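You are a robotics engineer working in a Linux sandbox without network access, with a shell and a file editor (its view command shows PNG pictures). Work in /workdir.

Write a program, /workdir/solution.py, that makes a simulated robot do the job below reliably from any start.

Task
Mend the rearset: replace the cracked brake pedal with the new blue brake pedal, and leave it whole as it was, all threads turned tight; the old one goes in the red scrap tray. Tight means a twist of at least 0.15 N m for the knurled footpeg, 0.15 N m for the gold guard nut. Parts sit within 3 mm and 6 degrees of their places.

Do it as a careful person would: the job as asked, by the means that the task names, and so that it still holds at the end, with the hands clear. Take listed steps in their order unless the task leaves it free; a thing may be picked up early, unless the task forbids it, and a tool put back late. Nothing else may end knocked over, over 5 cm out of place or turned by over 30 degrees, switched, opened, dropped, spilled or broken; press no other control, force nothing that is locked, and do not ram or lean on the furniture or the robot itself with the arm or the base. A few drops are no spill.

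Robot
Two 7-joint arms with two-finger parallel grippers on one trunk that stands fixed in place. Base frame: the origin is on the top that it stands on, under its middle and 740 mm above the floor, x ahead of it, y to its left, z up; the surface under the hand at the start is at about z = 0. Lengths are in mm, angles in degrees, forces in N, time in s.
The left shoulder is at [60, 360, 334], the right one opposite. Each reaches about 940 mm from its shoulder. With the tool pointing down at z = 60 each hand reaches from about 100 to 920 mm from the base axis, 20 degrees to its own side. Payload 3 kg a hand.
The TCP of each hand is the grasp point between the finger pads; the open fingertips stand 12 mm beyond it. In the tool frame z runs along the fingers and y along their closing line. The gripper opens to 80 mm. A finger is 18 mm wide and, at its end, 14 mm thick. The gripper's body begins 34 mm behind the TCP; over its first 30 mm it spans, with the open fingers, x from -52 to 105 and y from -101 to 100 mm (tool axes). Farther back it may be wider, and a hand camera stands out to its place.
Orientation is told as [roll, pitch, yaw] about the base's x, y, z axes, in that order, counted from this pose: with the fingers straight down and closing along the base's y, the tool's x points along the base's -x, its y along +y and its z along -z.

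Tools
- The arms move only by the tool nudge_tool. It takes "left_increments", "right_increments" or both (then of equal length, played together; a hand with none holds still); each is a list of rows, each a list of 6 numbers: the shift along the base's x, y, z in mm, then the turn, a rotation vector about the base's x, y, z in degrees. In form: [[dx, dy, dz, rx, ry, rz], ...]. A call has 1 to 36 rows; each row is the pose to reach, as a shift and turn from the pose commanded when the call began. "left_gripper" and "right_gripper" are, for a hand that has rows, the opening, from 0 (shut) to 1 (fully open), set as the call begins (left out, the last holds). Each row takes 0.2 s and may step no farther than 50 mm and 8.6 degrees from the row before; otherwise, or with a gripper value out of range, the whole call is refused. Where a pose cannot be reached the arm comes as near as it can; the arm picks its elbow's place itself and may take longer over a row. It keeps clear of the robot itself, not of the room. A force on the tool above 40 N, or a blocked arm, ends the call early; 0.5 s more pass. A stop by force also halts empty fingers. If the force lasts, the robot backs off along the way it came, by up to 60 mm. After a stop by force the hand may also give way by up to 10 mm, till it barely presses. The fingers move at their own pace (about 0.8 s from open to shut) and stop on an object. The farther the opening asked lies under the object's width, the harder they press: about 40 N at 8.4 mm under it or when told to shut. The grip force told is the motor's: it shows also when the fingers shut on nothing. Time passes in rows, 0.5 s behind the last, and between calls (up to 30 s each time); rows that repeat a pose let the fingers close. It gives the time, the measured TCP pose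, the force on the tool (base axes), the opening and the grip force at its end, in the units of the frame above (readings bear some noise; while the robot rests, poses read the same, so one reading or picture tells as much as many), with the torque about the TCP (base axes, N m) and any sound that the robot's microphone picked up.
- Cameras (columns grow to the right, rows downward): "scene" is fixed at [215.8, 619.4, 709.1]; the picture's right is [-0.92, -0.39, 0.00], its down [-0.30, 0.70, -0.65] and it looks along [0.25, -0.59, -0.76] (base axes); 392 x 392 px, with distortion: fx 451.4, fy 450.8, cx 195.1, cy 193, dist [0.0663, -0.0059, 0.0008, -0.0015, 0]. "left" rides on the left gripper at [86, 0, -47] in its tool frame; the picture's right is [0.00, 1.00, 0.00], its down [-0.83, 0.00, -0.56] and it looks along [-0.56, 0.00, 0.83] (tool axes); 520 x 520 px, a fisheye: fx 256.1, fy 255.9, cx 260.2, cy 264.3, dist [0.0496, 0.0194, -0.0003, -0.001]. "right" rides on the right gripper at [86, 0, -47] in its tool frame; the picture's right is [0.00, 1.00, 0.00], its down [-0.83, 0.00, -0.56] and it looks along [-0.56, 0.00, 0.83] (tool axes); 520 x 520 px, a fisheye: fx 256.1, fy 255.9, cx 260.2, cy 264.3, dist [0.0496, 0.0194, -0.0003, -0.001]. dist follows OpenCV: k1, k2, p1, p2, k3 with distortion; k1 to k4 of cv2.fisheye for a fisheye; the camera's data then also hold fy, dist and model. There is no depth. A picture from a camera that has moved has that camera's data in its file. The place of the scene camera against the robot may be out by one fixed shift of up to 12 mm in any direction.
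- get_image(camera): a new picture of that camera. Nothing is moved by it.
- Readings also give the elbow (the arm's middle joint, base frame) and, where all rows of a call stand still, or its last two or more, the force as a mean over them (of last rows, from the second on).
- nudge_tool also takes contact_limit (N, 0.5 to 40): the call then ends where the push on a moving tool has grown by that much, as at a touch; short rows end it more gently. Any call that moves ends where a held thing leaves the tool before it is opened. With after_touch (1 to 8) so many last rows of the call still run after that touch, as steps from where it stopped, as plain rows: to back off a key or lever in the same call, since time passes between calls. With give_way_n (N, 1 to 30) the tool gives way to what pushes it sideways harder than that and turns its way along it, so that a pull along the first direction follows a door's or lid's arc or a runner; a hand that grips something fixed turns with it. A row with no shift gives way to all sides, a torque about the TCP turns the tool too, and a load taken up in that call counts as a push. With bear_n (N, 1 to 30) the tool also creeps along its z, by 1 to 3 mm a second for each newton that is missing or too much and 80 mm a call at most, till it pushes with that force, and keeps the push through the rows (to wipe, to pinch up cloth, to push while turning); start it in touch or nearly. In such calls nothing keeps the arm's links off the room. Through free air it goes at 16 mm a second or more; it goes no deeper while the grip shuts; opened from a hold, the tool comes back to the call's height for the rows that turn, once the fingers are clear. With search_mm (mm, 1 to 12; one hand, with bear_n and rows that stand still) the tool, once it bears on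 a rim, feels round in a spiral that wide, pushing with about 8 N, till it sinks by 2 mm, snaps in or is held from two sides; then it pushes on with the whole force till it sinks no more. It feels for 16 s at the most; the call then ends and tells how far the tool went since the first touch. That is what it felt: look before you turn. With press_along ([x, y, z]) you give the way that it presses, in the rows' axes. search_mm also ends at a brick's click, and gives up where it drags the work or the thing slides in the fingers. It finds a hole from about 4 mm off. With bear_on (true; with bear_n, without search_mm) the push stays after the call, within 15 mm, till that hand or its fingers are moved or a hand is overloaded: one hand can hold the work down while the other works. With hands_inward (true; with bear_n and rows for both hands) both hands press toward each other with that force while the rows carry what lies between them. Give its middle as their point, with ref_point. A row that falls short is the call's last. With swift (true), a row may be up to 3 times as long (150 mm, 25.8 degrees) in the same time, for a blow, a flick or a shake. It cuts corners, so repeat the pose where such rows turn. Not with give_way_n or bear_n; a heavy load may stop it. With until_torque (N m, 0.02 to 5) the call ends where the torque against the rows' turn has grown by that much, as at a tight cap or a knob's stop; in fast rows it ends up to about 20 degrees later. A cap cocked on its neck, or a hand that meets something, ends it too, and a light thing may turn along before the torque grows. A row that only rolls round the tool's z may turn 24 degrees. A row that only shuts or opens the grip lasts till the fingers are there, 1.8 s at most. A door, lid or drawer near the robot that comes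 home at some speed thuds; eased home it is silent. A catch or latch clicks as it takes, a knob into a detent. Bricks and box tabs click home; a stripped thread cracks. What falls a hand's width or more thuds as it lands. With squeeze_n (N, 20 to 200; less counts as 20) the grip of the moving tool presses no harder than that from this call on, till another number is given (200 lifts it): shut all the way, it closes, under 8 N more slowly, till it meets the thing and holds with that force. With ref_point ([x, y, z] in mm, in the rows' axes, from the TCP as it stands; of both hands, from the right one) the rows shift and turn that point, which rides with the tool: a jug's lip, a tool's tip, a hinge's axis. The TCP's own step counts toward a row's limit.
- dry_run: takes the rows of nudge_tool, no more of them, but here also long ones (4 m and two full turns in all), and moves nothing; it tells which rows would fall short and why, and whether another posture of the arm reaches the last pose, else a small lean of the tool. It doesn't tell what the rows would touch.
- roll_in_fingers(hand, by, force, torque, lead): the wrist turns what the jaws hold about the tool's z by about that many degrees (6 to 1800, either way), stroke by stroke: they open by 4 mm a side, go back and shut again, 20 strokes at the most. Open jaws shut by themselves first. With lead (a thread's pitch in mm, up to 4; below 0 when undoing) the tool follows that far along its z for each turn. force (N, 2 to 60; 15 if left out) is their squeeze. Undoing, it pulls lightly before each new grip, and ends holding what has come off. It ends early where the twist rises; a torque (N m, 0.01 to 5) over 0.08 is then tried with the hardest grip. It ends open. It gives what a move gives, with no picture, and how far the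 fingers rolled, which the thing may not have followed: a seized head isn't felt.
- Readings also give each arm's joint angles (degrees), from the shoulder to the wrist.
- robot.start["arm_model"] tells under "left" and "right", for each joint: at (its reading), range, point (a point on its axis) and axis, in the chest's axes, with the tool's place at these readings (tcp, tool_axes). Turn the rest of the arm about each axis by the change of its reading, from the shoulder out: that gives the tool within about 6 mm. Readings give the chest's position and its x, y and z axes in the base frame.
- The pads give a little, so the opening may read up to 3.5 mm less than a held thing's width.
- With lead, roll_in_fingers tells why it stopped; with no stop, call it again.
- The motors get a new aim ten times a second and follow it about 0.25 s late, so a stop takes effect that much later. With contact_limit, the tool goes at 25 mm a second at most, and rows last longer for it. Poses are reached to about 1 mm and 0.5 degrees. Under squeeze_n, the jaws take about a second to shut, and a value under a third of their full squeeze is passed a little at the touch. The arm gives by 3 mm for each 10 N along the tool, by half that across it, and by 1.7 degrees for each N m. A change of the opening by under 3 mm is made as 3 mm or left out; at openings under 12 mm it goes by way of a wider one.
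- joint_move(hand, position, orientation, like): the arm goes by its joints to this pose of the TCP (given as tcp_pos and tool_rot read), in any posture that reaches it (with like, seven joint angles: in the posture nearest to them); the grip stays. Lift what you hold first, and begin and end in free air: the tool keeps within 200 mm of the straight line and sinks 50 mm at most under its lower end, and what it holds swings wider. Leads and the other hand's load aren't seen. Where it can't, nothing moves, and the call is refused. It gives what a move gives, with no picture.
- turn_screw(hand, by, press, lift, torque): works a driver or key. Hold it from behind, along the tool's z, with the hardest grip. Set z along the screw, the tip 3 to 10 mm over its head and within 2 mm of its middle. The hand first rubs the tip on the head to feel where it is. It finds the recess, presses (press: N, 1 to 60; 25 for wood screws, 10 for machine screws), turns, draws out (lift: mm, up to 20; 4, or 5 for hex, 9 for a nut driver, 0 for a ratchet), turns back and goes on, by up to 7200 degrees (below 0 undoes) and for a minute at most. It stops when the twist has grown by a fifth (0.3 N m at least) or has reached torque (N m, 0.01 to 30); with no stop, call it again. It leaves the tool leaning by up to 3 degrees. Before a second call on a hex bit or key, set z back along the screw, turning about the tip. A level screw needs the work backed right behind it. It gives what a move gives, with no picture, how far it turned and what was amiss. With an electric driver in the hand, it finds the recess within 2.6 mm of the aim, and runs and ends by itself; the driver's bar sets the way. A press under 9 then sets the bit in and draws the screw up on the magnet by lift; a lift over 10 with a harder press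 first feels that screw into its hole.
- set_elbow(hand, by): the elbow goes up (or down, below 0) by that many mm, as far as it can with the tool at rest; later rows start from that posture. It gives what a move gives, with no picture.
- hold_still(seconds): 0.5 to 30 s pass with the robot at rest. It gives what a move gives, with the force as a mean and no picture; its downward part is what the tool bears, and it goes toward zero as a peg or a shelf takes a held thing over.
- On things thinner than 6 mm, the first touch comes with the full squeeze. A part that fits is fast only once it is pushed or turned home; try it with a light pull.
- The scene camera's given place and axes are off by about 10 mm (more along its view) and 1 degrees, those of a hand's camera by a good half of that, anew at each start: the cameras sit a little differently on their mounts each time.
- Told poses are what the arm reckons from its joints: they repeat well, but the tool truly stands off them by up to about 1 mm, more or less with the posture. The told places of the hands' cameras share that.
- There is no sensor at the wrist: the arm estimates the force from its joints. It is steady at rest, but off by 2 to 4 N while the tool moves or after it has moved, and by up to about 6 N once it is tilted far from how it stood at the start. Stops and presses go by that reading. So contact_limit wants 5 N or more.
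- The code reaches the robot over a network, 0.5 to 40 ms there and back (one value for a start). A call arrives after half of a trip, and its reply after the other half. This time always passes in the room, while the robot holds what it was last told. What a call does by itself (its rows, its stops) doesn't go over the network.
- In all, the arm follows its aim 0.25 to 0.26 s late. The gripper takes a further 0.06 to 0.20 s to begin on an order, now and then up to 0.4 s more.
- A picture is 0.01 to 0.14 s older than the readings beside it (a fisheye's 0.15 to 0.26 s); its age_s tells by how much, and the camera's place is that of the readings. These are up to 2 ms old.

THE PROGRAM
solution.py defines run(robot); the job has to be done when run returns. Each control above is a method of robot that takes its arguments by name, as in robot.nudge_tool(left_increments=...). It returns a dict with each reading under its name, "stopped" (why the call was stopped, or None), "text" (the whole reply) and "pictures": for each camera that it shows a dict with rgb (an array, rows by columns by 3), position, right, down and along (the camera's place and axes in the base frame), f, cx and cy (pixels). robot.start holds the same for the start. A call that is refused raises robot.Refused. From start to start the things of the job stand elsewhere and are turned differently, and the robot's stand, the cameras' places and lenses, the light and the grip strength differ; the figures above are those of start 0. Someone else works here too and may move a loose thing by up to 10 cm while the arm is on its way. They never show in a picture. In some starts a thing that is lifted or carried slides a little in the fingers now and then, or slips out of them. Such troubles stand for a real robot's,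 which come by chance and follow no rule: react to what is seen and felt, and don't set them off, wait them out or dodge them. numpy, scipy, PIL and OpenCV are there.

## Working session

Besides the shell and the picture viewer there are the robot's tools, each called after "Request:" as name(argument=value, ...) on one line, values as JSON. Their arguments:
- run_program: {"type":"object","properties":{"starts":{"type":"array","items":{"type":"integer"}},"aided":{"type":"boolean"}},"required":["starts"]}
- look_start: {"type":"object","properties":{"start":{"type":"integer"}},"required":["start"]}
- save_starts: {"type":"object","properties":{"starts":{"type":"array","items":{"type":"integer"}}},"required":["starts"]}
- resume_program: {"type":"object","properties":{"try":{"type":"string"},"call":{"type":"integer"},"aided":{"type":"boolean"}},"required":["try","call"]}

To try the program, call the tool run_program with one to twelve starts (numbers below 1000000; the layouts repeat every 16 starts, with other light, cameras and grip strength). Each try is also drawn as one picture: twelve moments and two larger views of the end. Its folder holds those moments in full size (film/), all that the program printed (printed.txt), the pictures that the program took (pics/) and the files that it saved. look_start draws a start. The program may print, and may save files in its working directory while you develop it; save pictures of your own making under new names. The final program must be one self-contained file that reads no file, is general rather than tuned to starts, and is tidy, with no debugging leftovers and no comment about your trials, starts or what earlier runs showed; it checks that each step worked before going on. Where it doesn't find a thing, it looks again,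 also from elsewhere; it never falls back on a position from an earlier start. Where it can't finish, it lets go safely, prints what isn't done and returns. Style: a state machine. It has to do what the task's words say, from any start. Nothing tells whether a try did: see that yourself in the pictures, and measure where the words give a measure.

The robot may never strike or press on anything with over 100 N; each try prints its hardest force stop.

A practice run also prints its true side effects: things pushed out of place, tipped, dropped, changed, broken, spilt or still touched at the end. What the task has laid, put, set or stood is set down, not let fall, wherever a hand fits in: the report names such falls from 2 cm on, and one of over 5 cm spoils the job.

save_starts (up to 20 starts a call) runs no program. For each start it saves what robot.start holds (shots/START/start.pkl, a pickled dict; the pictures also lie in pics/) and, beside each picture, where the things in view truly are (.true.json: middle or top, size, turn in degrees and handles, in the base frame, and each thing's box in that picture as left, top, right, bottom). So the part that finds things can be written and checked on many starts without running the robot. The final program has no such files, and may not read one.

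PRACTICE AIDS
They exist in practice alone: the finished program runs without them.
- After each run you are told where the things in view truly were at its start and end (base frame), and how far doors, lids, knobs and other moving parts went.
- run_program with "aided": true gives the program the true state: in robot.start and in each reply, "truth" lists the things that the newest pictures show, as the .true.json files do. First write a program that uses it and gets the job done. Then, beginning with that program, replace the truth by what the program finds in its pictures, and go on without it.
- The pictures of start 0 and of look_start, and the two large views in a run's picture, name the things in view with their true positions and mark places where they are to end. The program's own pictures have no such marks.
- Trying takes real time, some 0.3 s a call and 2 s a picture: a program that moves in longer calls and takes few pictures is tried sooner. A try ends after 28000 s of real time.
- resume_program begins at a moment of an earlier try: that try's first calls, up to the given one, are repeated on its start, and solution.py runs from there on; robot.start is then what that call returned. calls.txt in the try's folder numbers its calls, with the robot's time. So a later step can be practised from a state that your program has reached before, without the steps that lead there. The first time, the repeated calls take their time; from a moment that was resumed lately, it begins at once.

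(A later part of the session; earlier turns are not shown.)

```bash
cd /workdir && cat src/a_geometry.py src/b_things.py src/c_vision.py
```

```text
"""Mend the rearset: swap the cracked brake pedal for the blue one.

The hand cameras are calibrated on the jig. Footpeg, nuts and heel guard are taken off and
parked on free table, the old pedal is laid in the scrap tray, and all is built up again
round the new pedal. The footpeg comes off first and goes on last, as it stands in the way
of a hand that turns the nuts.

Lengths are in mm, angles in degrees. The "hand frame" has its origin at the TCP and is
parallel to the base frame when the tool's roll, pitch and yaw are zero.
"""
import contextlib
import enum
import functools
import itertools
import math

import cv2
import numpy as np
from scipy.optimize import least_squares
from scipy.spatial.transform import Rotation


class Trouble(Exception):
    """A step did not go as it should."""


class OutOfReach(Trouble):
    """The hand has stopped short of its aim without touching anything."""


# ---------------------------------------------------------------------------- geometry

def first(items):
    return items[0]


def wrap(angle):
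    return (angle + 180.0) % 360.0 - 180.0


def ramp(value, zero, one):
    return np.clip((value - zero) / (one - zero), 0, 1)


class Pose:
    """A rigid transform."""

    def __init__(self, p, R):
        self.p, self.R = np.array(p, float), R

    @staticmethod
    def at(x=0.0, y=0.0, z=0.0, roll=0.0, pitch=0.0, yaw=0.0):
        return Pose([x, y, z], Rotation.from_euler("xyz", [roll, pitch, yaw], degrees=True).as_matrix())

    def __call__(self, points):
        return np.asarray(points, float) @ self.R.T + self.p

    def __mul__(self, other):
        return Pose(self(other.p), self.R @ other.R)

    def inverse(self):
        return Pose(-self.p @ self.R, self.R.T)

    def moved(self, step):
        """Shifted by step[:3] and turned about its own origin by the rotation vector step[3:]."""
        return Pose(self.p + step[:3], Rotation.from_rotvec(step[3:], degrees=True).as_matrix() @ self.R)

    def shifted(self, x=0.0, y=0.0, z=0.0):
        return Pose(self.p + [x, y, z], self.R)

    @property
    def angles(self):
        return Rotation.from_matrix(self.R).as_euler("xyz", degrees=True)

    @property
    def yaw(self):
        return math.degrees(math.atan2(self.R[1, 0], self.R[0, 0]))

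    @property
    def tilt(self):
        return math.degrees(math.acos(np.clip(self.R[2, 2], -1, 1)))


def headings(stance=Pose.at(), step=6):
    """The stance turned about the upright, all the way round."""
    return [Pose.at(yaw=yaw) * stance for yaw in range(0, 360, step)]


class Prism:
    """An upright prism; its outline runs anticlockwise round the circles (x, y, radius).

    colour names the class of pixels that it shows as (None: any edge will do). Shiny sides
    mirror what is round them, so only the rim of the face in view is trusted for fine work.
    """

    def __init__(self, circles, z0, z1, colour=None, shiny=False, step=1.5):
        self.z0, self.z1, self.colour, self.shiny, self.step = z0, z1, colour, shiny, step
        circles = np.array(circles, float)
        if len(circles) == 1:
            starts, ends = [0.0], [2 * math.pi]
        else:
            dx, dy, dr = (np.roll(circles, -1, 0) - circles).T
            ends = np.arctan2(dy, dx) - np.arccos(-dr / np.hypot(dx, dy))
            starts = np.roll(ends, 1)
            ends = starts + (ends - starts) % (2 * math.pi)
        arcs = []
        for (x, y, radius), start, end in zip(circles, starts, ends):
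            t = np.linspace(start, end, 64)
            arcs.append(np.c_[x + radius * np.cos(t), y + radius * np.sin(t)])
        line = np.vstack(arcs + [arcs[0][:1]])
        run = np.r_[0, np.cumsum(np.linalg.norm(np.diff(line, axis=0), axis=1))]
        t = np.linspace(0, run[-1], max(24, int(run[-1] / step)), endpoint=False)
        self.ring = np.c_[np.interp(t, run, line[:, 0]), np.interp(t, run, line[:, 1])]
        along = np.roll(self.ring, -1, 0) - np.roll(self.ring, 1, 0)
        self.along = np.c_[along / np.linalg.norm(along, axis=1)[:, None], np.zeros(len(t))]
        self.outward = np.cross(self.along, [0, 0, 1.0])

    def level(self, z):
        return np.c_[self.ring, np.full(len(self.ring), z)]

    def corners(self):
        return np.vstack([self.level(self.z0), self.level(self.z1)])

    def silhouette(self, eye, fine=False):
        """Points of the outline as seen from eye, with their tangents and outward normals."""
        up = np.array([0, 0, 1.0])
        facing = ((eye - self.level(0)) * self.outward).sum(1) > 0
        top, bottom = facing != (eye[2] > self.z1), facing != (eye[2] < self.z0)
        if fine and self.shiny and not self.z0 < eye[2] < self.z1:
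            sight = self.level(self.z1) - eye
            narrow = np.abs((sight * self.outward).sum(1) / sight[:, 2]) * (self.z1 - self.z0) < 0.4
            rim, none = ~facing | narrow, np.zeros_like(facing)
            top, bottom = (rim, none) if eye[2] > self.z1 else (none, rim)
            facing = none
        points = [self.level(self.z1)[top], self.level(self.z0)[bottom]]
        tangents = [self.along[top], self.along[bottom]]
        outward = [self.outward[top] + up, self.outward[bottom] - up]
        heights = np.arange(self.z0 + self.step, self.z1 - self.step / 2, self.step)
        for i in np.flatnonzero(facing != np.roll(facing, 1)):
            points.append(np.r_[self.ring[i], 0] + heights[:, None] * up)
            tangents.append(np.tile(up, (len(heights), 1)))
            outward.append(np.tile(self.outward[i], (len(heights), 1)))
        points, tangents, outward = np.vstack(points), np.vstack(tangents), np.vstack(outward)
        normals = np.cross(tangents, points - eye)
        normals *= (np.sign((normals * outward).sum(1)) / np.linalg.norm(normals, axis=1))[:, None]
        return points, tangents, normals


def disc(x, y, radius, z0, z1, colour=None, **kind):
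    return Prism([(x, y, radius)], z0, z1, colour, **kind)


def slab(x0, x1, y0, y1, z0, z1, colour=None, radius=2.0, **kind):
    corners = [(x1 - radius, y0 + radius), (x1 - radius, y1 - radius),
               (x0 + radius, y1 - radius), (x0 + radius, y0 + radius)]
    return Prism([(x, y, radius) for x, y in corners], z0, z1, colour, **kind)


def block_points(x0, x1, y0, y1, z, step=9.0):
    """A grid of points over a level rectangle."""
    xs = np.linspace(x0, x1, math.ceil(abs(x1 - x0) / step) + 1)
    ys = np.linspace(y0, y1, math.ceil(abs(y1 - y0) / step) + 1)
    return np.array([(x, y, z) for x in xs for y in ys])


def corners_of(prisms):
    return np.vstack([prism.corners()[::3] for prism in prisms])


# ---------------------------------------------------------------------------- the things
# The jig's frame: origin on the table under the pedal's pivot, x along the fitted pedal.

STUDS = ((-74.0, 46.0), (-24.0, 52.0))
PLATE = slab(-110.2, 110.2, -58.1, 102.1, 2.1, 5.9, "navy", step=4)
PLATE_BOLTS = [disc(x, y, 4.4, 10.9, 11.1, "steel") for x in (-99.3, 99.3) for y in (-47.15, 91.15)]
BRACKET_BOLTS = [disc(6.1, 66.1, 5.6, 34.4, 34.6, "steel"), disc(50.25, 75.1, 5.6, 34.4, 34.6, "steel")]
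FITTED_NUTS = [disc(x, y, 11, 63.5, 72.9, "gold", step=2) for x, y in STUDS]
JIG_BODY = [PLATE, *PLATE_BOLTS, slab(-92, 66, -20, 90, 0, 36), slab(-82, -16, -8, 100, 0, 55),
            disc(0, 0, 8, 0, 61), *(disc(x, y, 4, 0, 70) for x, y in STUDS)]
TRAY = [slab(-75, 75, -115, 115, 7, 30, "red", radius=14, step=4)]
TRAY_FLOOR = 4.0
TRAY_BODY = [slab(-75, 75, -115, 115, 0, TRAY_FLOOR), slab(-75, -65, -115, 115, 0, 30), slab(65, 75, -115, 115, 0, 30),
             slab(-75, 75, -115, -105, 0, 30), slab(-75, 75, 105, 115, 0, 30)]
ROBOT_BODY = [disc(0, 0, 62, 0, 900, step=8), *(disc(60, y, 78, 0, 420, step=8) for y in (-360, 360)),
              *(Prism([(60, y, 80), (88, y + 85, 20), (-80, y + 85, 20), (-80, y - 85, 20), (88, y - 85, 20)], 0, 100)
                for y in (-360, 360))]

PALM = np.vstack([block_points(-32, 32, -104, 104, 34), block_points(-105, 0, -28, 28, 32),
                  block_points(0, 52, -50, 50, 50)])
WRIST = np.vstack([disc(0, 0, 65, 0, 0, step=15).level(150), disc(88, 0, 80, 0, 0, step=15).level(170)])
JAW_ROOM, TURNING_ROOM = 18.0, 12.0
LEANS = (0, 15, -20, 42, 30, 50)


def finger_points(opening):
    """Points under the fingers, in the hand frame."""
    return np.vstack([block_points(-9, 9, side * opening / 2, side * (opening / 2 + out), z, step=4)
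                      for side in (1, -1) for out, z in ((14, -12), (45, 10))])


class Grip:
    """The hand's pose in a part's frame, what the shut jaws read, and the stance that the part is set down in."""

    def __init__(self, hand, width, stance=Pose.at(), cost=0):
        self.hand, self.width, self.stance, self.cost = hand, width, stance, cost
        self.fingers = finger_points(width + JAW_ROOM)


def all_round(x, y, z, width):
    return [Grip(Pose.at(x, y, z, yaw=yaw), width) for yaw in range(0, 360, 15)]


class Part:
    """A loose part. Its frame has the origin on its underside, below the place to grip.

    shape: what the cameras look for; rests: shape and stances for each way that it can lie, upright first.
    body: what the hand keeps clear of; gap: the room that it wants round it on the table.
    grips: those that serve on the jig; pinches: where else it can be held, to shift it or to stand it up.
    tipping: the tilt from which it falls back on its foot.
    cell: the grain at which it is looked for.
    seat: its place in the jig's frame; entry: the height of its underside where it meets its stud.
    hover: by how much the hand stays above the grip on the seated part, to turn clear of its neighbours.
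    probes: the offsets (x, y, yaw) at which it is offered to its studs.
    place: "jig", "table", "tray", "hand", "lost", or "astray" where it is found but has to be put straight.
    """
    pitch, thread, hover = 0.0, 0.0, 0.0
    gap, cell, tipping = 60.0, 2.5, 12.0
    probes = [(0, 0, 0), (0, 0, 0)]

    def __init__(self, name, seat):
        self.name, self.seat = name, seat
        self.pose, self.place, self.known_grips = None, "jig", {}
        self.corners = corners_of(self.body)
        self.height, self.middle = self.corners[:, 2].max(), (self.corners.min(0) + self.corners.max(0)) / 2

    def handles(self):
        """The places where the part, as it lies, can be held."""
        return self.pose(np.unique([pinch.hand.p * [1, 1, 0] for pinch in self.pinches], axis=0))

    def crowds(self, other):
        apart = self.pose(self.corners)[:, None, :2] - other.pose(other.corners)[:, :2]
        return np.linalg.norm(apart, axis=2).min() < 0.6 * self.gap

    def lowest(self, pose):
        return pose(self.corners)[:, 2].min()

    def resting(self, pose):
        """The stance that has the attitude of pose."""
        return Pose([0, 0, pose.p[2] - self.lowest(pose)], pose.R)

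    def settled(self, planned, met):
        """The hand's pose once the jaws have shut; their grooves centre what is round."""
        return Pose([*planned.p[:2], met.p[2]], met.R)

    def grips_at(self, pose):
        """The grips that get the part on from pose, and those that only shift it."""
        attitude = tuple(pose.R[2].round(2))
        if attitude not in self.known_grips:
            self.known_grips[attitude] = self.pinch_grips(pose)
        raising, shifting = self.known_grips[attitude]
        return (self.grips, raising) if pose.tilt < 30 else (raising, shifting)

    def pinch_grips(self, pose):
        """All ways to pinch the part at pose: those by which it can be stood up, and the others."""
        raising, shifting = [], []
        for pinch, lean, back in itertools.product(self.pinches, LEANS, (0, 7)):
            x, y, z = (pose * pinch.hand).R[:, 1]
            roll, yaw = math.degrees(math.atan2(z, math.hypot(x, y))), math.degrees(math.atan2(-x, y))
            if abs(roll) > 32:
                continue
            hand = Pose.at(*pose(pinch.hand.p), roll=roll, yaw=yaw) * Pose.at(pitch=lean)
            hand = pose.inverse() * hand.shifted(z=max(back, self.lowest(pose) + 1.5 - hand(pinch.fingers)[:, 2].min()))
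            ahead, _, up = hand.inverse()(self.corners).T
            off_the_pads = np.abs(hand.inverse()(pinch.hand.p)).max() > 8.5
            if off_the_pads or up[np.abs(ahead + 25) < 85].max() > 32:
                continue
            stance, cost = self.best_stance(hand, finger_points(pinch.width)), pinch.cost + 8 * abs(roll) + 25 * back
            if self.gains(pose, stance):
                raising.append(Grip(hand, pinch.width, stance, cost + 8 * (abs(lean) if pose.tilt < 30 else 0) + 2 * stance.tilt))
            else:
                shifting.append(Grip(hand, pinch.width, self.resting(pose), cost + 8 * abs(lean)))
        return raising, shifting

    def gains(self, pose, stance):
        """Whether the part, taken at pose and let go in stance, is the better for it."""
        return stance.tilt < min(self.tipping, pose.tilt + 1)

    def best_stance(self, held, fingers):
        """The most upright stance in which a leaning hand, at held in the part's frame, can set the part down."""
        upright = math.degrees(math.atan2(-held.R[2, 0], held.R[2, 2]))
        for lean in np.linspace(np.clip(upright, -50, 60), 0, 30):
            hand = Pose.at(pitch=lean)
            pose = hand * held.inverse()
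            floor = min(self.lowest(pose), hand(fingers)[:, 2].min())
            if hand(PALM)[:, 2].min() > floor + 6:
                break
        return Pose([0, 0, pose.p[2] - floor], pose.R)


class Footpeg(Part):
    shape = [disc(0, 0, 12.5, 72.8, 78.6, "black")]
    rests = [(shape, [Pose.at()]),
             ([disc(0, 0, 12.3, 0, 71.5, "grey", step=2)] + shape, headings(Pose.at(z=12.3, pitch=90)))]
    body, gap, cell = [disc(0, 0, 12.5, 0, 80)], 160.0, 2.0
    grips, tipping = all_round(0, 0, 56, 23.0), 2.5
    pinches = [pinch for z in (66, 52, 36, 20) for pinch in all_round(0, 0, z, 23.0)]
    entry, pitch, thread, torque = 61.0, 1.5, 7.0, 0.3


class Nut(Part):
    shape = [disc(0, 0, 11, 4.5, 13.9, "gold"), disc(0, 0, 8.25, 0.3, 4.5, "gold")]
    rests = [(shape, [Pose.at()]), (shape, headings(Pose.at(z=7, pitch=58), 10)),
             (shape, headings(Pose.at(z=10.8, pitch=90), 10)), (shape, [Pose.at(z=14, pitch=180)])]
    body, cell = [disc(0, 0, 11, 4.5, 14.5), disc(0, 0, 8.25, 0, 4.5)], 1.5
    grips, tipping = all_round(0, 0, 13.5, 20.5), 28.0
    pinches = (all_round(0, 0, 8, 20.5) + all_round(0, 0, 12, 20.5)
               + [Grip(Pose.at(z=7, roll=roll), 13.5, cost=100) for roll in (90, -90)])
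    entry, pitch, thread, torque, hover = 70.0, 1.0, 6.2, 0.25, 3.0

    def gains(self, pose, stance):
        """One that is upside down is first laid on its side."""
        return super().gains(pose, stance) or (pose.tilt > 150 and stance.tilt < 112)


class Guard(Part):
    outline = [(-11.7, 46.4, 16.8), (-11.9, -1.5, 11.7), (12.2, -3.5, 11.7), (40.8, 51.0, 13.1)]
    shape = [Prism(outline, 0, 4.5, "grey", shiny=True),
             disc(-10, 43, 3.4, 4.4, 4.5, step=0.5), disc(40, 49, 3.4, 4.4, 4.5, step=0.5)]
    rests = [(shape, headings()), (shape, headings(Pose.at(z=19.8, roll=-166)))]
    body, tipping = [Prism(outline, 0, 5), slab(-16, 16, -6, 6, 5, 19)], 45.0
    grips = [Grip(Pose.at(z=19, yaw=yaw), 11.3) for yaw in (0, 180)]
    pinches = grips + [Grip(Pose.at(z=19, yaw=yaw), 11.3, cost=200) for yaw in (-28, 28, 152, 208)]
    entry, probes = 70.0, [(0, 0, 0), (0.8, 0, 0), (-0.8, 0, 0), (0, 0.8, 0), (0, -0.8, 0)]

    def settled(self, planned, met):
        """The pads square up its flat fin."""
        square = 180 * round(planned.yaw / 180)
        return Pose.at(met.p[0], 0, met.p[2], *met.angles[:2], square) if abs(planned.yaw - square) < 45 else met


def pedal_shape(colour):
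    knee, toe = (60.3, -15.9, 7.4), (123.0, -7.7, 8.7)
    return [Prism([(-46, 6, 8.9), (0, 0, 13.1)], 0, 12, colour, shiny=True),
            Prism([(0, 0, 15.0), knee], 0, 12, colour, shiny=True),
            Prism([knee, toe], 0, 12, colour, shiny=True),
            disc(0, 0, 14.8, 0, 14.3, colour, shiny=True),
            disc(*toe[:2], 6.8, 12, 45.4, colour, shiny=True),
            disc(-46, 6, 3.4, 11.9, 12, step=0.5)]


class Pedal(Part):
    body, gap = pedal_shape(None)[:5], 100.0
    grips = [Grip(Pose.at(z=14, yaw=yaw), 29.3) for yaw in (-8, 172)]
    pinches = grips + all_round(123.0, -7.7, 36, 14.7)
    entry, probes = 48.0, [(0, 0, 0), (0, 0, 1.2), (0, 0, -1.2), (0, 0, 0)]

    def __init__(self, name, colour):
        super().__init__(name, Pose.at(z=31))
        self.shape = pedal_shape(colour)
        sides = [Pose.at(), Pose.at(roll=90, pitch=-7.9), Pose.at(roll=-90, pitch=6.5)]
        self.rests = [(self.shape, headings(self.resting(side))) for side in sides]


# ---------------------------------------------------------------------------- seeing

def camera_pose(picture):
    left, _, right = np.linalg.svd(np.array([picture["right"], picture["down"], picture["along"]], float).T)
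    return Pose(picture["position"], left @ right)


class View:
    """A fisheye picture, its colours taken relative to the green of the table."""

    def __init__(self, picture, mount):
        self.told = camera_pose(picture)
        self.camera = self.told * mount
        self.focal = np.array([picture["f"], picture["fy"]])
        self.centre = np.array([picture["cx"], picture["cy"]])
        self.lens = picture["dist"]
        image = cv2.GaussianBlur(np.asarray(picture["rgb"], np.float32), (0, 0), 0.7)
        r, g, b = image.transpose(2, 0, 1)
        green = (2 * g - r - b > 0.22 * g) & (g > 0.98 * np.maximum(r, b)) & (np.minimum(r, b) > 0.6 * g) & (g > 50)
        table = np.median(image[green], 0) if green.sum() > 2000 else [112, 135, 115]
        self.image = image / np.float32(table)
        r, g, b = self.image.transpose(2, 0, 1)
        light = (r + g + b + 0.05) / 3
        u, v = (r - g) / (3 * light), (b - g) / (3 * light)
        self.classes = {
            "table": ramp(u + v, 0.07, 0.04) * ramp(np.abs(u - v), 0.09, 0.06) * ramp(light, 0.3, 0.4),
            "gold": ramp(v, 0.02, -0.18) * ramp(u, 0.0, 0.06),
            "blue": ramp(v - u, 0.14, 0.42),
            "navy": ramp(v, 0.02, 0.10) * ramp(u, 0.12, 0.07) * ramp(light, 0.95, 0.75),
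            "grey": ramp(u + v, 0.02, 0.09) * ramp(np.abs(u - v), 0.12, 0.08) * ramp(light, 0.5, 0.7),
            "red": ramp(u, 0.10, 0.30) * ramp(v, -0.1, -0.05),
            "rust": ramp(u, 0.08, 0.18) * ramp(u + 6 * v, 0.48, 0.38) * ramp(v, -0.1, -0.05),
            "black": ramp(light, 0.75, 0.45) * ramp(u - v, 0.2, 0.12) * ramp(v - u, 0.07, 0.02),
            "steel": ramp(light, 0.4, 0.9),
        }

    def stretch(self, angle):
        return 1 + sum(k * angle ** (2 * i + 2) for i, k in enumerate(self.lens))

    def project(self, points, camera=None):
        camera = camera or self.camera
        q = (np.asarray(points, float) - camera.p) @ camera.R
        off = np.hypot(q[..., 0], q[..., 1]) + 1e-9
        angle = np.arctan2(off, q[..., 2])
        return q[..., :2] * (angle * self.stretch(angle) / off)[..., None] * self.focal + self.centre

    def shows(self, pixels, rim=4):
        size = np.array(self.image.shape[1::-1]) - 1
        return (((pixels > rim) & (pixels < size - rim)).all(-1)
                & (np.linalg.norm(pixels - self.centre, axis=-1) < 1.14 * self.focal[0] - rim))

    @staticmethod
    def sample(image, pixels):
        pixels = pixels.astype(np.float32)
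        return cv2.remap(image, pixels[..., 0], pixels[..., 1], cv2.INTER_LINEAR)

    def ignore(self, prisms, pose):
        """Wipes a known thing from the class maps."""
        for prism in prisms:
            if prism.colour:
                hull = cv2.convexHull(np.int32(np.rint(self.project(pose(prism.corners())))))
                cv2.fillConvexPoly(self.classes[prism.colour], hull, 0)
                cv2.polylines(self.classes[prism.colour], [hull], True, 0, thickness=9)

    def from_above(self, colour, xs, ys, z):
        """The class map on a level grid: rows along y, columns along x."""
        x, y = np.meshgrid(xs, ys)
        pixels = self.project(np.stack([x, y, np.full(x.shape, z)], -1))
        return self.sample(self.classes[colour], pixels) * self.shows(pixels)

    def edges(self, prisms, pose, reach, fine):
        """Looks for the outline within reach pixels of where pose puts it.

        Returns the model's points, the normals in the picture, the pixels found, and how many
        points were in view.
        """
        eye = pose.inverse()(self.camera.p)
        hulls = [cv2.convexHull(np.float32(self.project(pose(prism.corners())))) for prism in prisms]
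        found, in_view = [(np.zeros((0, 3)), np.zeros((0, 2)), np.zeros((0, 2)))], 0
        for prism in prisms:
            points, tangents, outward = prism.silhouette(eye, fine)
            if not len(points) or not (fine or prism.colour):
                continue
            pixels = self.project(pose(points))
            along = self.project(pose(points + 0.1 * tangents)) - pixels
            normals = np.c_[along[:, 1], -along[:, 0]] / (np.linalg.norm(along, axis=1)[:, None] + 1e-9)
            normals *= np.sign((normals * (self.project(pose(points + 0.1 * outward)) - pixels)).sum(1))[:, None]
            good = self.shows(pixels)
            for other, hull in zip(prisms, hulls):
                if other is not prism and prism.colour and other.colour == prism.colour:
                    good &= [cv2.pointPolygonTest(hull, pixel, True) < 0.5 for pixel in pixels.tolist()]
            in_view += good.sum()
            if prism.colour:
                offsets = np.arange(-reach - 3, reach + 3.1, 0.5)
                profile = self.sample(self.classes[prism.colour], pixels[:, None] + offsets[:, None] * normals[:, None])
                windows = np.lib.stride_tricks.sliding_window_view(profile, 13, axis=1)
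                fall = windows[..., :6].mean(2) - windows[..., 7:].mean(2)
                best = (fall * (1 - 0.15 * np.abs(offsets[6:-6]) / reach)).argmax(1)
                pixels = pixels + offsets[6:-6][best, None] * normals
                good &= fall[np.arange(len(best)), best] > 0.4
            offsets = np.arange(-3, 3.1, 0.5)
            for _ in range(3):
                profile = self.sample(self.image, pixels[:, None] + offsets[:, None] * normals[:, None])
                contrast = profile[:, 1:4].mean(1) - profile[:, -4:-1].mean(1)
                fall = np.einsum("ijk,ik->ij", profile[:, :-1] - profile[:, 1:], contrast)
                weights = np.maximum(fall, 0) ** 2 * np.hanning(14)[1:-1]
                pixels = pixels + (weights @ (offsets[:-1] + 0.25) / (weights.sum(1) + 1e-12))[:, None] * normals
            good &= self.shows(pixels) & (np.linalg.norm(contrast, axis=1) > 0.15)
            found.append((points[good], normals[good], pixels[good]))
        return (*(np.concatenate(column) for column in zip(*found)), in_view)

    def misfit(self, edges, pose, camera=None):
        points, normals, pixels, _ = edges
        return ((pixels - self.project(pose(points), camera)) * normals).sum(1)


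LEVEL = (0, 1, 5)


def fit(views, prisms, pose, free=LEVEL, reaches=(12, 7, 4, 2, 2, 2)):
    """Fits the free ones of x, y, z and the three turns. Returns the pose and the share of outline that agrees."""
    def step(values):
        full = np.zeros(6)
        full[list(free)] = values
        return pose.moved(full)

    def misfits(values):
        trial = step(values)
        return np.concatenate([view.misfit(found, trial) for view, found in zip(views, edges)] + [0.1 * values])

    for reach in reaches:
        edges = [view.edges(prisms, pose, reach, fine=reach <= 2) for view in views]
        result = least_squares(misfits, np.zeros(len(free)), loss="cauchy", f_scale=max(0.4, reach / 5))
        pose = step(result.x)
    agreeing = (np.abs(result.fun[:-len(free)]) < 1.0).sum()
    return pose, agreeing / max(20, sum(found[3] for found in edges))


def match(views, prisms, stances, centre, radius, cell=2.5, allowed=None):
    """Slides the prisms, in each stance, over the pictures as seen from above. Returns the best score and its pose."""
    groups = {}
    for prism in prisms:
        if prism.colour:
            groups.setdefault(prism.colour, []).append(prism)
    half = int(max(np.linalg.norm(prism.corners(), axis=1).max() for prism in prisms) / cell) + 5
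    count = int(radius / cell)
    offsets = np.arange(-count - half, count + half + 1) * cell
    x, y = np.meshgrid(centre[0] + offsets[half:-half], centre[1] + offsets[half:-half])
    barred = np.zeros(x.shape, bool) if allowed is None else ~allowed(np.stack([x, y], -1))

    @functools.cache
    def seen(colour, z):
        return sum(view.from_above(colour, centre[0] + offsets, centre[1] + offsets, z) for view in views) / len(views)

    best_pose, best_score = None, -np.inf
    for stance in stances:
        score = 0
        for colour, group in groups.items():
            inside = np.zeros((2 * half + 1,) * 2, np.uint8)
            for prism in group:
                corners = np.rint(stance(prism.corners())[:, :2] / cell + half).astype(np.int32)
                cv2.fillConvexPoly(inside, cv2.convexHull(corners), 1)
            around = cv2.dilate(inside, np.ones((7, 7), np.uint8)) - inside
            template = (inside / inside.sum() - around / around.sum()).astype(np.float32)
            top = max(stance(group[0].level(z))[:, 2].mean() for z in (group[0].z0, group[0].z1))
            score = score + cv2.matchTemplate(seen(colour, round(top)), template, cv2.TM_CCORR) / len(groups)
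        score[barred] = -1
        i = np.unravel_index(score.argmax(), score.shape)
        if score[i] > best_score:
            best_pose, best_score = stance.shifted(x[i], y[i]), score[i]
    return best_score, best_pose


def find(view, prisms, stances, centre, radius, cell):
    """The pose of a thing that stands on the table within radius of centre, or None."""
    score, pose = match([view], prisms, stances, centre, radius, cell)
    if score < 0.3:
        return None
    pose, agreement = fit([view], prisms, pose, LEVEL if len(stances) > 1 else LEVEL[:2])
    return pose if agreement > 0.3 else None


def recognise(views, part, centre, bench):
    """The pose of a part near centre, however it lies and on whatever it lies; None if it isn't there."""
    highest = min(66, bench.heights[bench.cells(block_points(-60, 60, -60, 60, 0) + centre)].max())
    found = []
    for shape, stances in part.rests:
        levels = [match(views, shape, [stance.shifted(z=z) for stance in stances], centre, 60, part.cell)
                  for z in np.arange(0, highest + 1, 6)]
        for (score, pose), flat in ((levels[0], True), (max(levels, key=first), False)):
            pose, agreement = fit(views, shape, pose, LEVEL if flat else range(6))
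            under = bench.heights[bench.cells(pose(part.corners))]
            borne = np.median(under) == 0 if flat else -3 < part.lowest(pose) < under.max() + 6
            if score > 0.45 and agreement > 0.3 and borne:
                found.append((score + agreement + 0.15 * flat, pose))
    return max(found, key=first)[1] if found else None


def calibrate(views, mount, jig):
    """Fits the camera's true place on its hand and the jig's pose to pictures of the whole rearset."""
    def unpack(values):
        return mount * Pose.at(*values[:6]), jig.moved(np.r_[values[6:8], 0, 0, 0, values[8]])

    def misfits(values):
        trial_mount, trial_jig = unpack(values)
        return np.concatenate([view.misfit(found, trial_jig, view.told * trial_mount)
                               for view, found in zip(views, edges)] + [0.1 * values])

    for reach in (25, 16, 10, 6, 3, 2, 2):
        prisms = [PLATE] + FITTED_NUTS + (PLATE_BOLTS + BRACKET_BOLTS if reach < 8 else [])
        edges = [view.edges(prisms, jig, reach, fine=False) for view in views]
        result = least_squares(misfits, np.zeros(9), loss="cauchy", f_scale=max(0.4, reach / 5))
        mount, jig = unpack(result.x)
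        for view in views:
            view.camera = view.told * mount
    return mount, jig, (np.abs(result.fun) < 1.0).sum() / max(1, sum(found[3] for found in edges))
```

```bash
cd /workdir && cat src/d_arm.py src/e_bench.py
```

```text
# ---------------------------------------------------------------------------- moving

class Arm:
    """One arm with its gripper and camera.

    here and all aims are (x, y, z, roll, pitch, yaw), with a yaw that runs on past half a
    turn as the wrist does. Twist is the yaw counted from the middle of the wrist's range.
    """
    NEAR, FAR, KEEP_OFF, HIGH = 328.0, 770.0, 215.0, 430.0
    TWIST, STROKE = 145.0, 220.0
    PULL = 6.0  # by how much the hand draws at a part to see whether it is off its thread

    def __init__(self, robot, name):
        self.robot, self.name, self.side = robot, name, 1 if name == "left" else -1
        self.shoulder, self.other_shoulder = np.array([[60.0, 360.0 * self.side], [60.0, -360.0 * self.side]])
        self.mount, self.jig, self.resting, self.pace = Pose.at(), None, False, 40.0
        self.here = self.opening = self.joints = None
        self.read(robot.start)

    def read(self, reply):
        position, angles = reply[f"{self.name}_tcp_pos"], reply[f"{self.name}_tool_rot"]
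        self.joints, self.opening = reply[f"{self.name}_joint angles"], reply[f"{self.name}_opening"]
        rough = self.polar(position)[1] + self.side * self.joints[6]
        self.here = np.r_[position, angles[:2], rough + wrap(angles[2] - rough)]
        return reply

    @property
    def pose(self):
        return Pose.at(*self.here)

    def polar(self, point):
        x, y = point[0] - self.shoulder[0], point[1] - self.shoulder[1]
        return math.hypot(x, y), math.degrees(math.atan2(y, x))

    def apart(self, point):
        return np.linalg.norm(point[:2] - self.other_shoulder)

    def mid_yaw(self, point):
        return self.polar(point)[1] - 45 * self.side

    def twist(self, pose):
        return wrap(pose.yaw - self.mid_yaw(pose.p))

    def twisted(self, point, twist):
        """The pose of an upright hand at point."""
        return Pose.at(*point, yaw=self.mid_yaw(point) + twist)

    def aim(self, pose):
        return np.r_[pose.p, pose.angles[:2], self.mid_yaw(pose.p) + self.twist(pose)]

    def strain(self, pose):
        """How hard pose is to reach: 0 with ease, infinite where it can't be."""
        wrist = pose([0, 0, 200])
        radius, twist = self.polar(wrist)[0], abs(self.twist(pose))
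        apart = min(self.apart(wrist), self.apart(pose.p) + 85)
        if not self.NEAR <= radius <= self.FAR or twist > self.TWIST or apart < self.KEEP_OFF:
            return math.inf
        pointing_back = max(0, radius - self.polar(pose.p)[0])
        return 4 * max(0, 360 - radius, radius - 720, 270 - apart) + max(0, twist - 100) + pointing_back

    def palm_points(self, pose):
        """Points under the hand. Where it leans, the wrist, which juts out towards the shoulder, comes low as well."""
        if pose.tilt < 20:
            return PALM
        x, y, _ = pose.inverse()([*self.shoulder, 0])
        return np.vstack([PALM, Pose.at(yaw=math.degrees(math.atan2(y, x)))(WRIST)])

    def ceiling(self, point):
        """How high the hand gets above point before the arm is stretched or meets the other shoulder."""
        stretched = 89 + math.sqrt(max(0, 805 ** 2 - self.polar(point)[0] ** 2))
        return min(self.HIGH, max(250, stretched), 180 + 4 * max(0, self.apart(point) - 270))

    def capped(self, aim):
        return np.r_[aim[:2], min(aim[2], self.ceiling(aim)), aim[3:]]

    def within_reach(self, pose):
        """The nearest pose that an upright hand can take."""
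        place = pose.p[:2]
        for centre, near, far in ((self.other_shoulder, self.KEEP_OFF + 10, 2000), (self.shoulder, self.NEAR + 5, self.FAR)):
            radius = np.linalg.norm(place - centre)
            place = centre + (place - centre) * np.clip(radius, near, far) / radius
        return self.twisted([*place, pose.p[2]], np.clip(self.twist(pose), -self.TWIST, self.TWIST))

    def route(self, start, end, step=40.0, turn=7.5):
        """Aims from start to end, on an arc round the shoulder."""
        a, b = np.r_[self.polar(start), start[2:]], np.r_[self.polar(end), end[2:]]
        length = math.hypot(b[0] - a[0], math.radians(b[1] - a[1]) * max(a[0], b[0]), b[2] - a[2])
        count = max(1, math.ceil(length / step), math.ceil(np.abs(b[3:] - a[3:]).sum() / turn))
        aims = np.linspace(a, b, count + 1)[1:]
        bearing = np.radians(aims[:, 1])
        aims[:, :2] = self.shoulder + aims[:, :1] * np.c_[np.cos(bearing), np.sin(bearing)]
        return aims

    def through(self, stations, step):
        return np.vstack([self.route(a, b, step) for a, b in zip([self.here, *stations], stations)])

    def rows(self, aims):
        """Rows count from the measured pose, so each call also takes out the error left by the last."""
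        origin, poses = self.pose, [Pose.at(*aim) for aim in aims]
        return {f"{self.name}_increments": [
            np.r_[pose.p - origin.p, Rotation.from_matrix(pose.R @ origin.R.T).as_rotvec(degrees=True)].tolist()
            for pose in poses]}

    def play(self, aims, **options):
        self.resting = False
        return self.read(self.robot.nudge_tool(**self.rows(aims), **options))["stopped"]

    def play_freely(self, aims):
        """An arm that has once run into something goes slowly from then on."""
        stop = self.play([*aims, aims[-1]])
        if stop:
            self.pace = 10.0 if "force" in stop else self.pace
            raise Trouble(f"the {self.name} arm {stop.split(';')[0]}")
        if np.linalg.norm(self.here - aims[-1]) > 15:
            raise OutOfReach(f"the {self.name} arm can't reach its aim")

    def go(self, aim, step=math.inf):
        """A level or upright move through free air, kept under the arm's ceiling."""
        step = min(step, self.pace)
        for _ in range(3):
            level = self.route(self.at_height(aim[2]), aim, step)
            aims = self.through([self.capped(each) for each in level], step + 2)
            for row in range(0, len(aims), 22):
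                self.play_freely(aims[row:row + 22])
            if np.linalg.norm(self.here - aims[-1]) < 2.5:
                return
        raise OutOfReach(f"the {self.name} arm falls short of its aim")

    def at_height(self, z):
        return np.r_[self.here[:2], z, self.here[3:]]

    def feel(self, aim, step, limit=6.0):
        """A slow move that ends at a touch. Tells whether there was one."""
        return bool(self.play(self.route(self.here, aim, max(step, abs(aim[2] - self.here[2]) / 33)),
                              contact_limit=limit))

    def lower(self, pose, near, beyond, limit=6.0):
        """Feels its way down: briskly to near above pose, then slowly to beyond under it."""
        return (self.feel(self.aim(pose.shifted(z=near)), 4.0, limit=9.0)
                or self.feel(self.aim(pose.shifted(z=-beyond)), 1.1, limit))

    def feel_for_hole(self):
        """Circles with a light push. Tells whether what is held now sits over a stud."""
        return "held from two sides" in (self.play([self.here] * 5, bear_n=14, search_mm=4) or "")

    def jaws(self, opening):
        if abs(opening - self.opening) > 1.5:
            self.play([self.here], squeeze_n=200, **{f"{self.name}_gripper": min(1.0, opening / 80)})

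    def stroke_start(self, point, way):
        """Where a stroke begins that does a thread up (way 1) or undoes it (-1)."""
        return self.twisted(point, way * self.STROKE / 2)

    def wind_back(self, pose):
        aim = self.aim(pose)
        self.play_freely(self.route(self.here, np.r_[self.here[:5], aim[5]], turn=16))
        self.go(aim)

    def undo(self):
        """Undoes what is held by one stroke, then draws at it. Tells whether it came up."""
        start, end = self.here, self.here + [0, 0, 0, 0, 0, self.STROKE]
        drawn = [end + [0, 0, share * self.PULL, 0, 0, 0] for share in (0, 0.5, 1, 1)]
        self.play_freely([*self.route(start, end, turn=12), *drawn])
        return self.here[2] > start[2] + 0.6 * self.PULL

    def roll(self, angle, pitch, **options):
        """Rolls what is between the jaws through one stroke. Returns why it stopped, and the turns made."""
        reply = self.read(self.robot.roll_in_fingers(hand=self.name, by=angle, force=35,
                                                     lead=math.copysign(pitch, angle), **options))
        return reply["stopped"] or "", abs(reply.get("fingers rolled", 0)) / 360

    def pause(self, seconds=0.5):
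        self.read(self.robot.hold_still(seconds=seconds))

    def look(self):
        self.pause()
        return View(self.robot.get_image(camera=self.name)["pictures"][self.name], self.mount)

    def untangle(self):
        """Brings the arm back to its usual posture, should the upper arm have rolled over or the wrist have flipped."""
        if abs(self.joints[2]) > 95 or self.joints[5] < 0:
            with contextlib.suppress(OutOfReach):
                self.rest()
            bearing = self.polar(self.here)[1]
            self.read(self.robot.joint_move(hand=self.name, position=self.capped(self.at_height(self.HIGH))[:3].tolist(),
                                            orientation=[0, 0, bearing], like=[-self.side * bearing, -15, 0, 120, 0, 75, 0]))

    def rest(self):
        """Up, and out to the arm's own side."""
        if not self.resting:
            self.go(self.at_height(self.HIGH))
            self.go(self.aim(Pose.at(430, 620 * self.side, self.HIGH, yaw=35 * self.side)))
            self.resting = True


# ---------------------------------------------------------------------------- planning

class Bench:
    """A map of the heights on the table. Bodies are pairs of prisms and their pose."""
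    CELL = 5.0
    XS, YS = np.arange(-100, 900, CELL), np.arange(-850, 850, CELL)
    MARGINS = (5, 15, 25)

    def __init__(self, views, bodies):
        """What is neither green nor a known body is taken to rise steeply from its near edge.

        Wide things may overhang the green at their sides, and shiny rims mirror it, so both get a margin.
        """
        bare = self.paint(bodies, 15) > 0
        for view in views:
            bare |= view.from_above("table", self.XS, self.YS, 0) > 0.6
        unknown = cv2.morphologyEx(np.uint8(~bare), cv2.MORPH_OPEN, np.ones((3, 3), np.uint8))
        inward = cv2.distanceTransform(unknown, cv2.DIST_L2, 5) * self.CELL
        onward = np.zeros(unknown.shape)
        for column in range(unknown.shape[1]):
            onward[:, column] = (onward[:, column - 1] + self.CELL) * unknown[:, column]
        large = self.grown(np.uint8(inward > 25), 25)
        wide = cv2.morphologyEx(unknown, cv2.MORPH_OPEN, self.sideways(100))
        depth = np.maximum.reduce([inward, onward * large, cv2.dilate(onward * wide, self.sideways(40))])
        self.clutter = np.clip(2 * depth, 22 * cv2.dilate(large, self.sideways(45)), 280)
        self.heights = self.padded = self.room = None

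    def cells(self, points):
        index = np.rint((np.asarray(points)[..., :2] - [self.XS[0], self.YS[0]]) / self.CELL).astype(int)
        return np.clip(index[..., 1], 0, len(self.YS) - 1), np.clip(index[..., 0], 0, len(self.XS) - 1)

    def sideways(self, reach):
        return np.ones((2 * round(reach / self.CELL) + 1, 1), np.uint8)

    def grown(self, heights, margin):
        size = 2 * round(margin / self.CELL) + 1
        return cv2.dilate(heights, cv2.getStructuringElement(cv2.MORPH_ELLIPSE, (size, size)))

    def paint(self, bodies, margin=0):
        heights = np.zeros((len(self.YS), len(self.XS)))
        solids = [pose(prism.corners()) for prisms, pose in bodies for prism in prisms]
        for corners in sorted(solids, key=lambda solid: solid[:, 2].max()):
            rows, columns = self.cells(corners)
            cv2.fillConvexPoly(heights, cv2.convexHull(np.int32(np.c_[columns, rows])), corners[:, 2].max() + 2)
        return self.grown(heights, margin)

    def set(self, bodies):
        self.heights = np.maximum(self.clutter, self.paint(bodies))
        self.padded = [self.grown(self.heights, margin) for margin in self.MARGINS]
        self.room = cv2.distanceTransform(np.uint8(self.heights == 0), cv2.DIST_L2, 5) * self.CELL

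    def room_at(self, points):
        """How far it is from each point to the edge of the bare table."""
        return self.room[self.cells(points)]

    def rise_needed(self, points, level=0):
        """By how much the points have to go up to be clear of everything."""
        return (self.padded[level][self.cells(points)] - points[:, 2]).max()

    def crowding(self, point):
        """The mean height of what stands within a hand's span of point."""
        return np.minimum(self.heights[self.cells(block_points(-100, 100, -100, 100, 0) + point)], 100).mean()

    def squeeze(self, points):
        """How tight a place the points are in: 0 with room all round, much more where they may touch."""
        rises = [self.rise_needed(points, level) for level in range(len(self.MARGINS))]
        return 300 + 20 * rises[0] if rises[0] > 0 else 60 * sum(rise > 0 for rise in rises)
```

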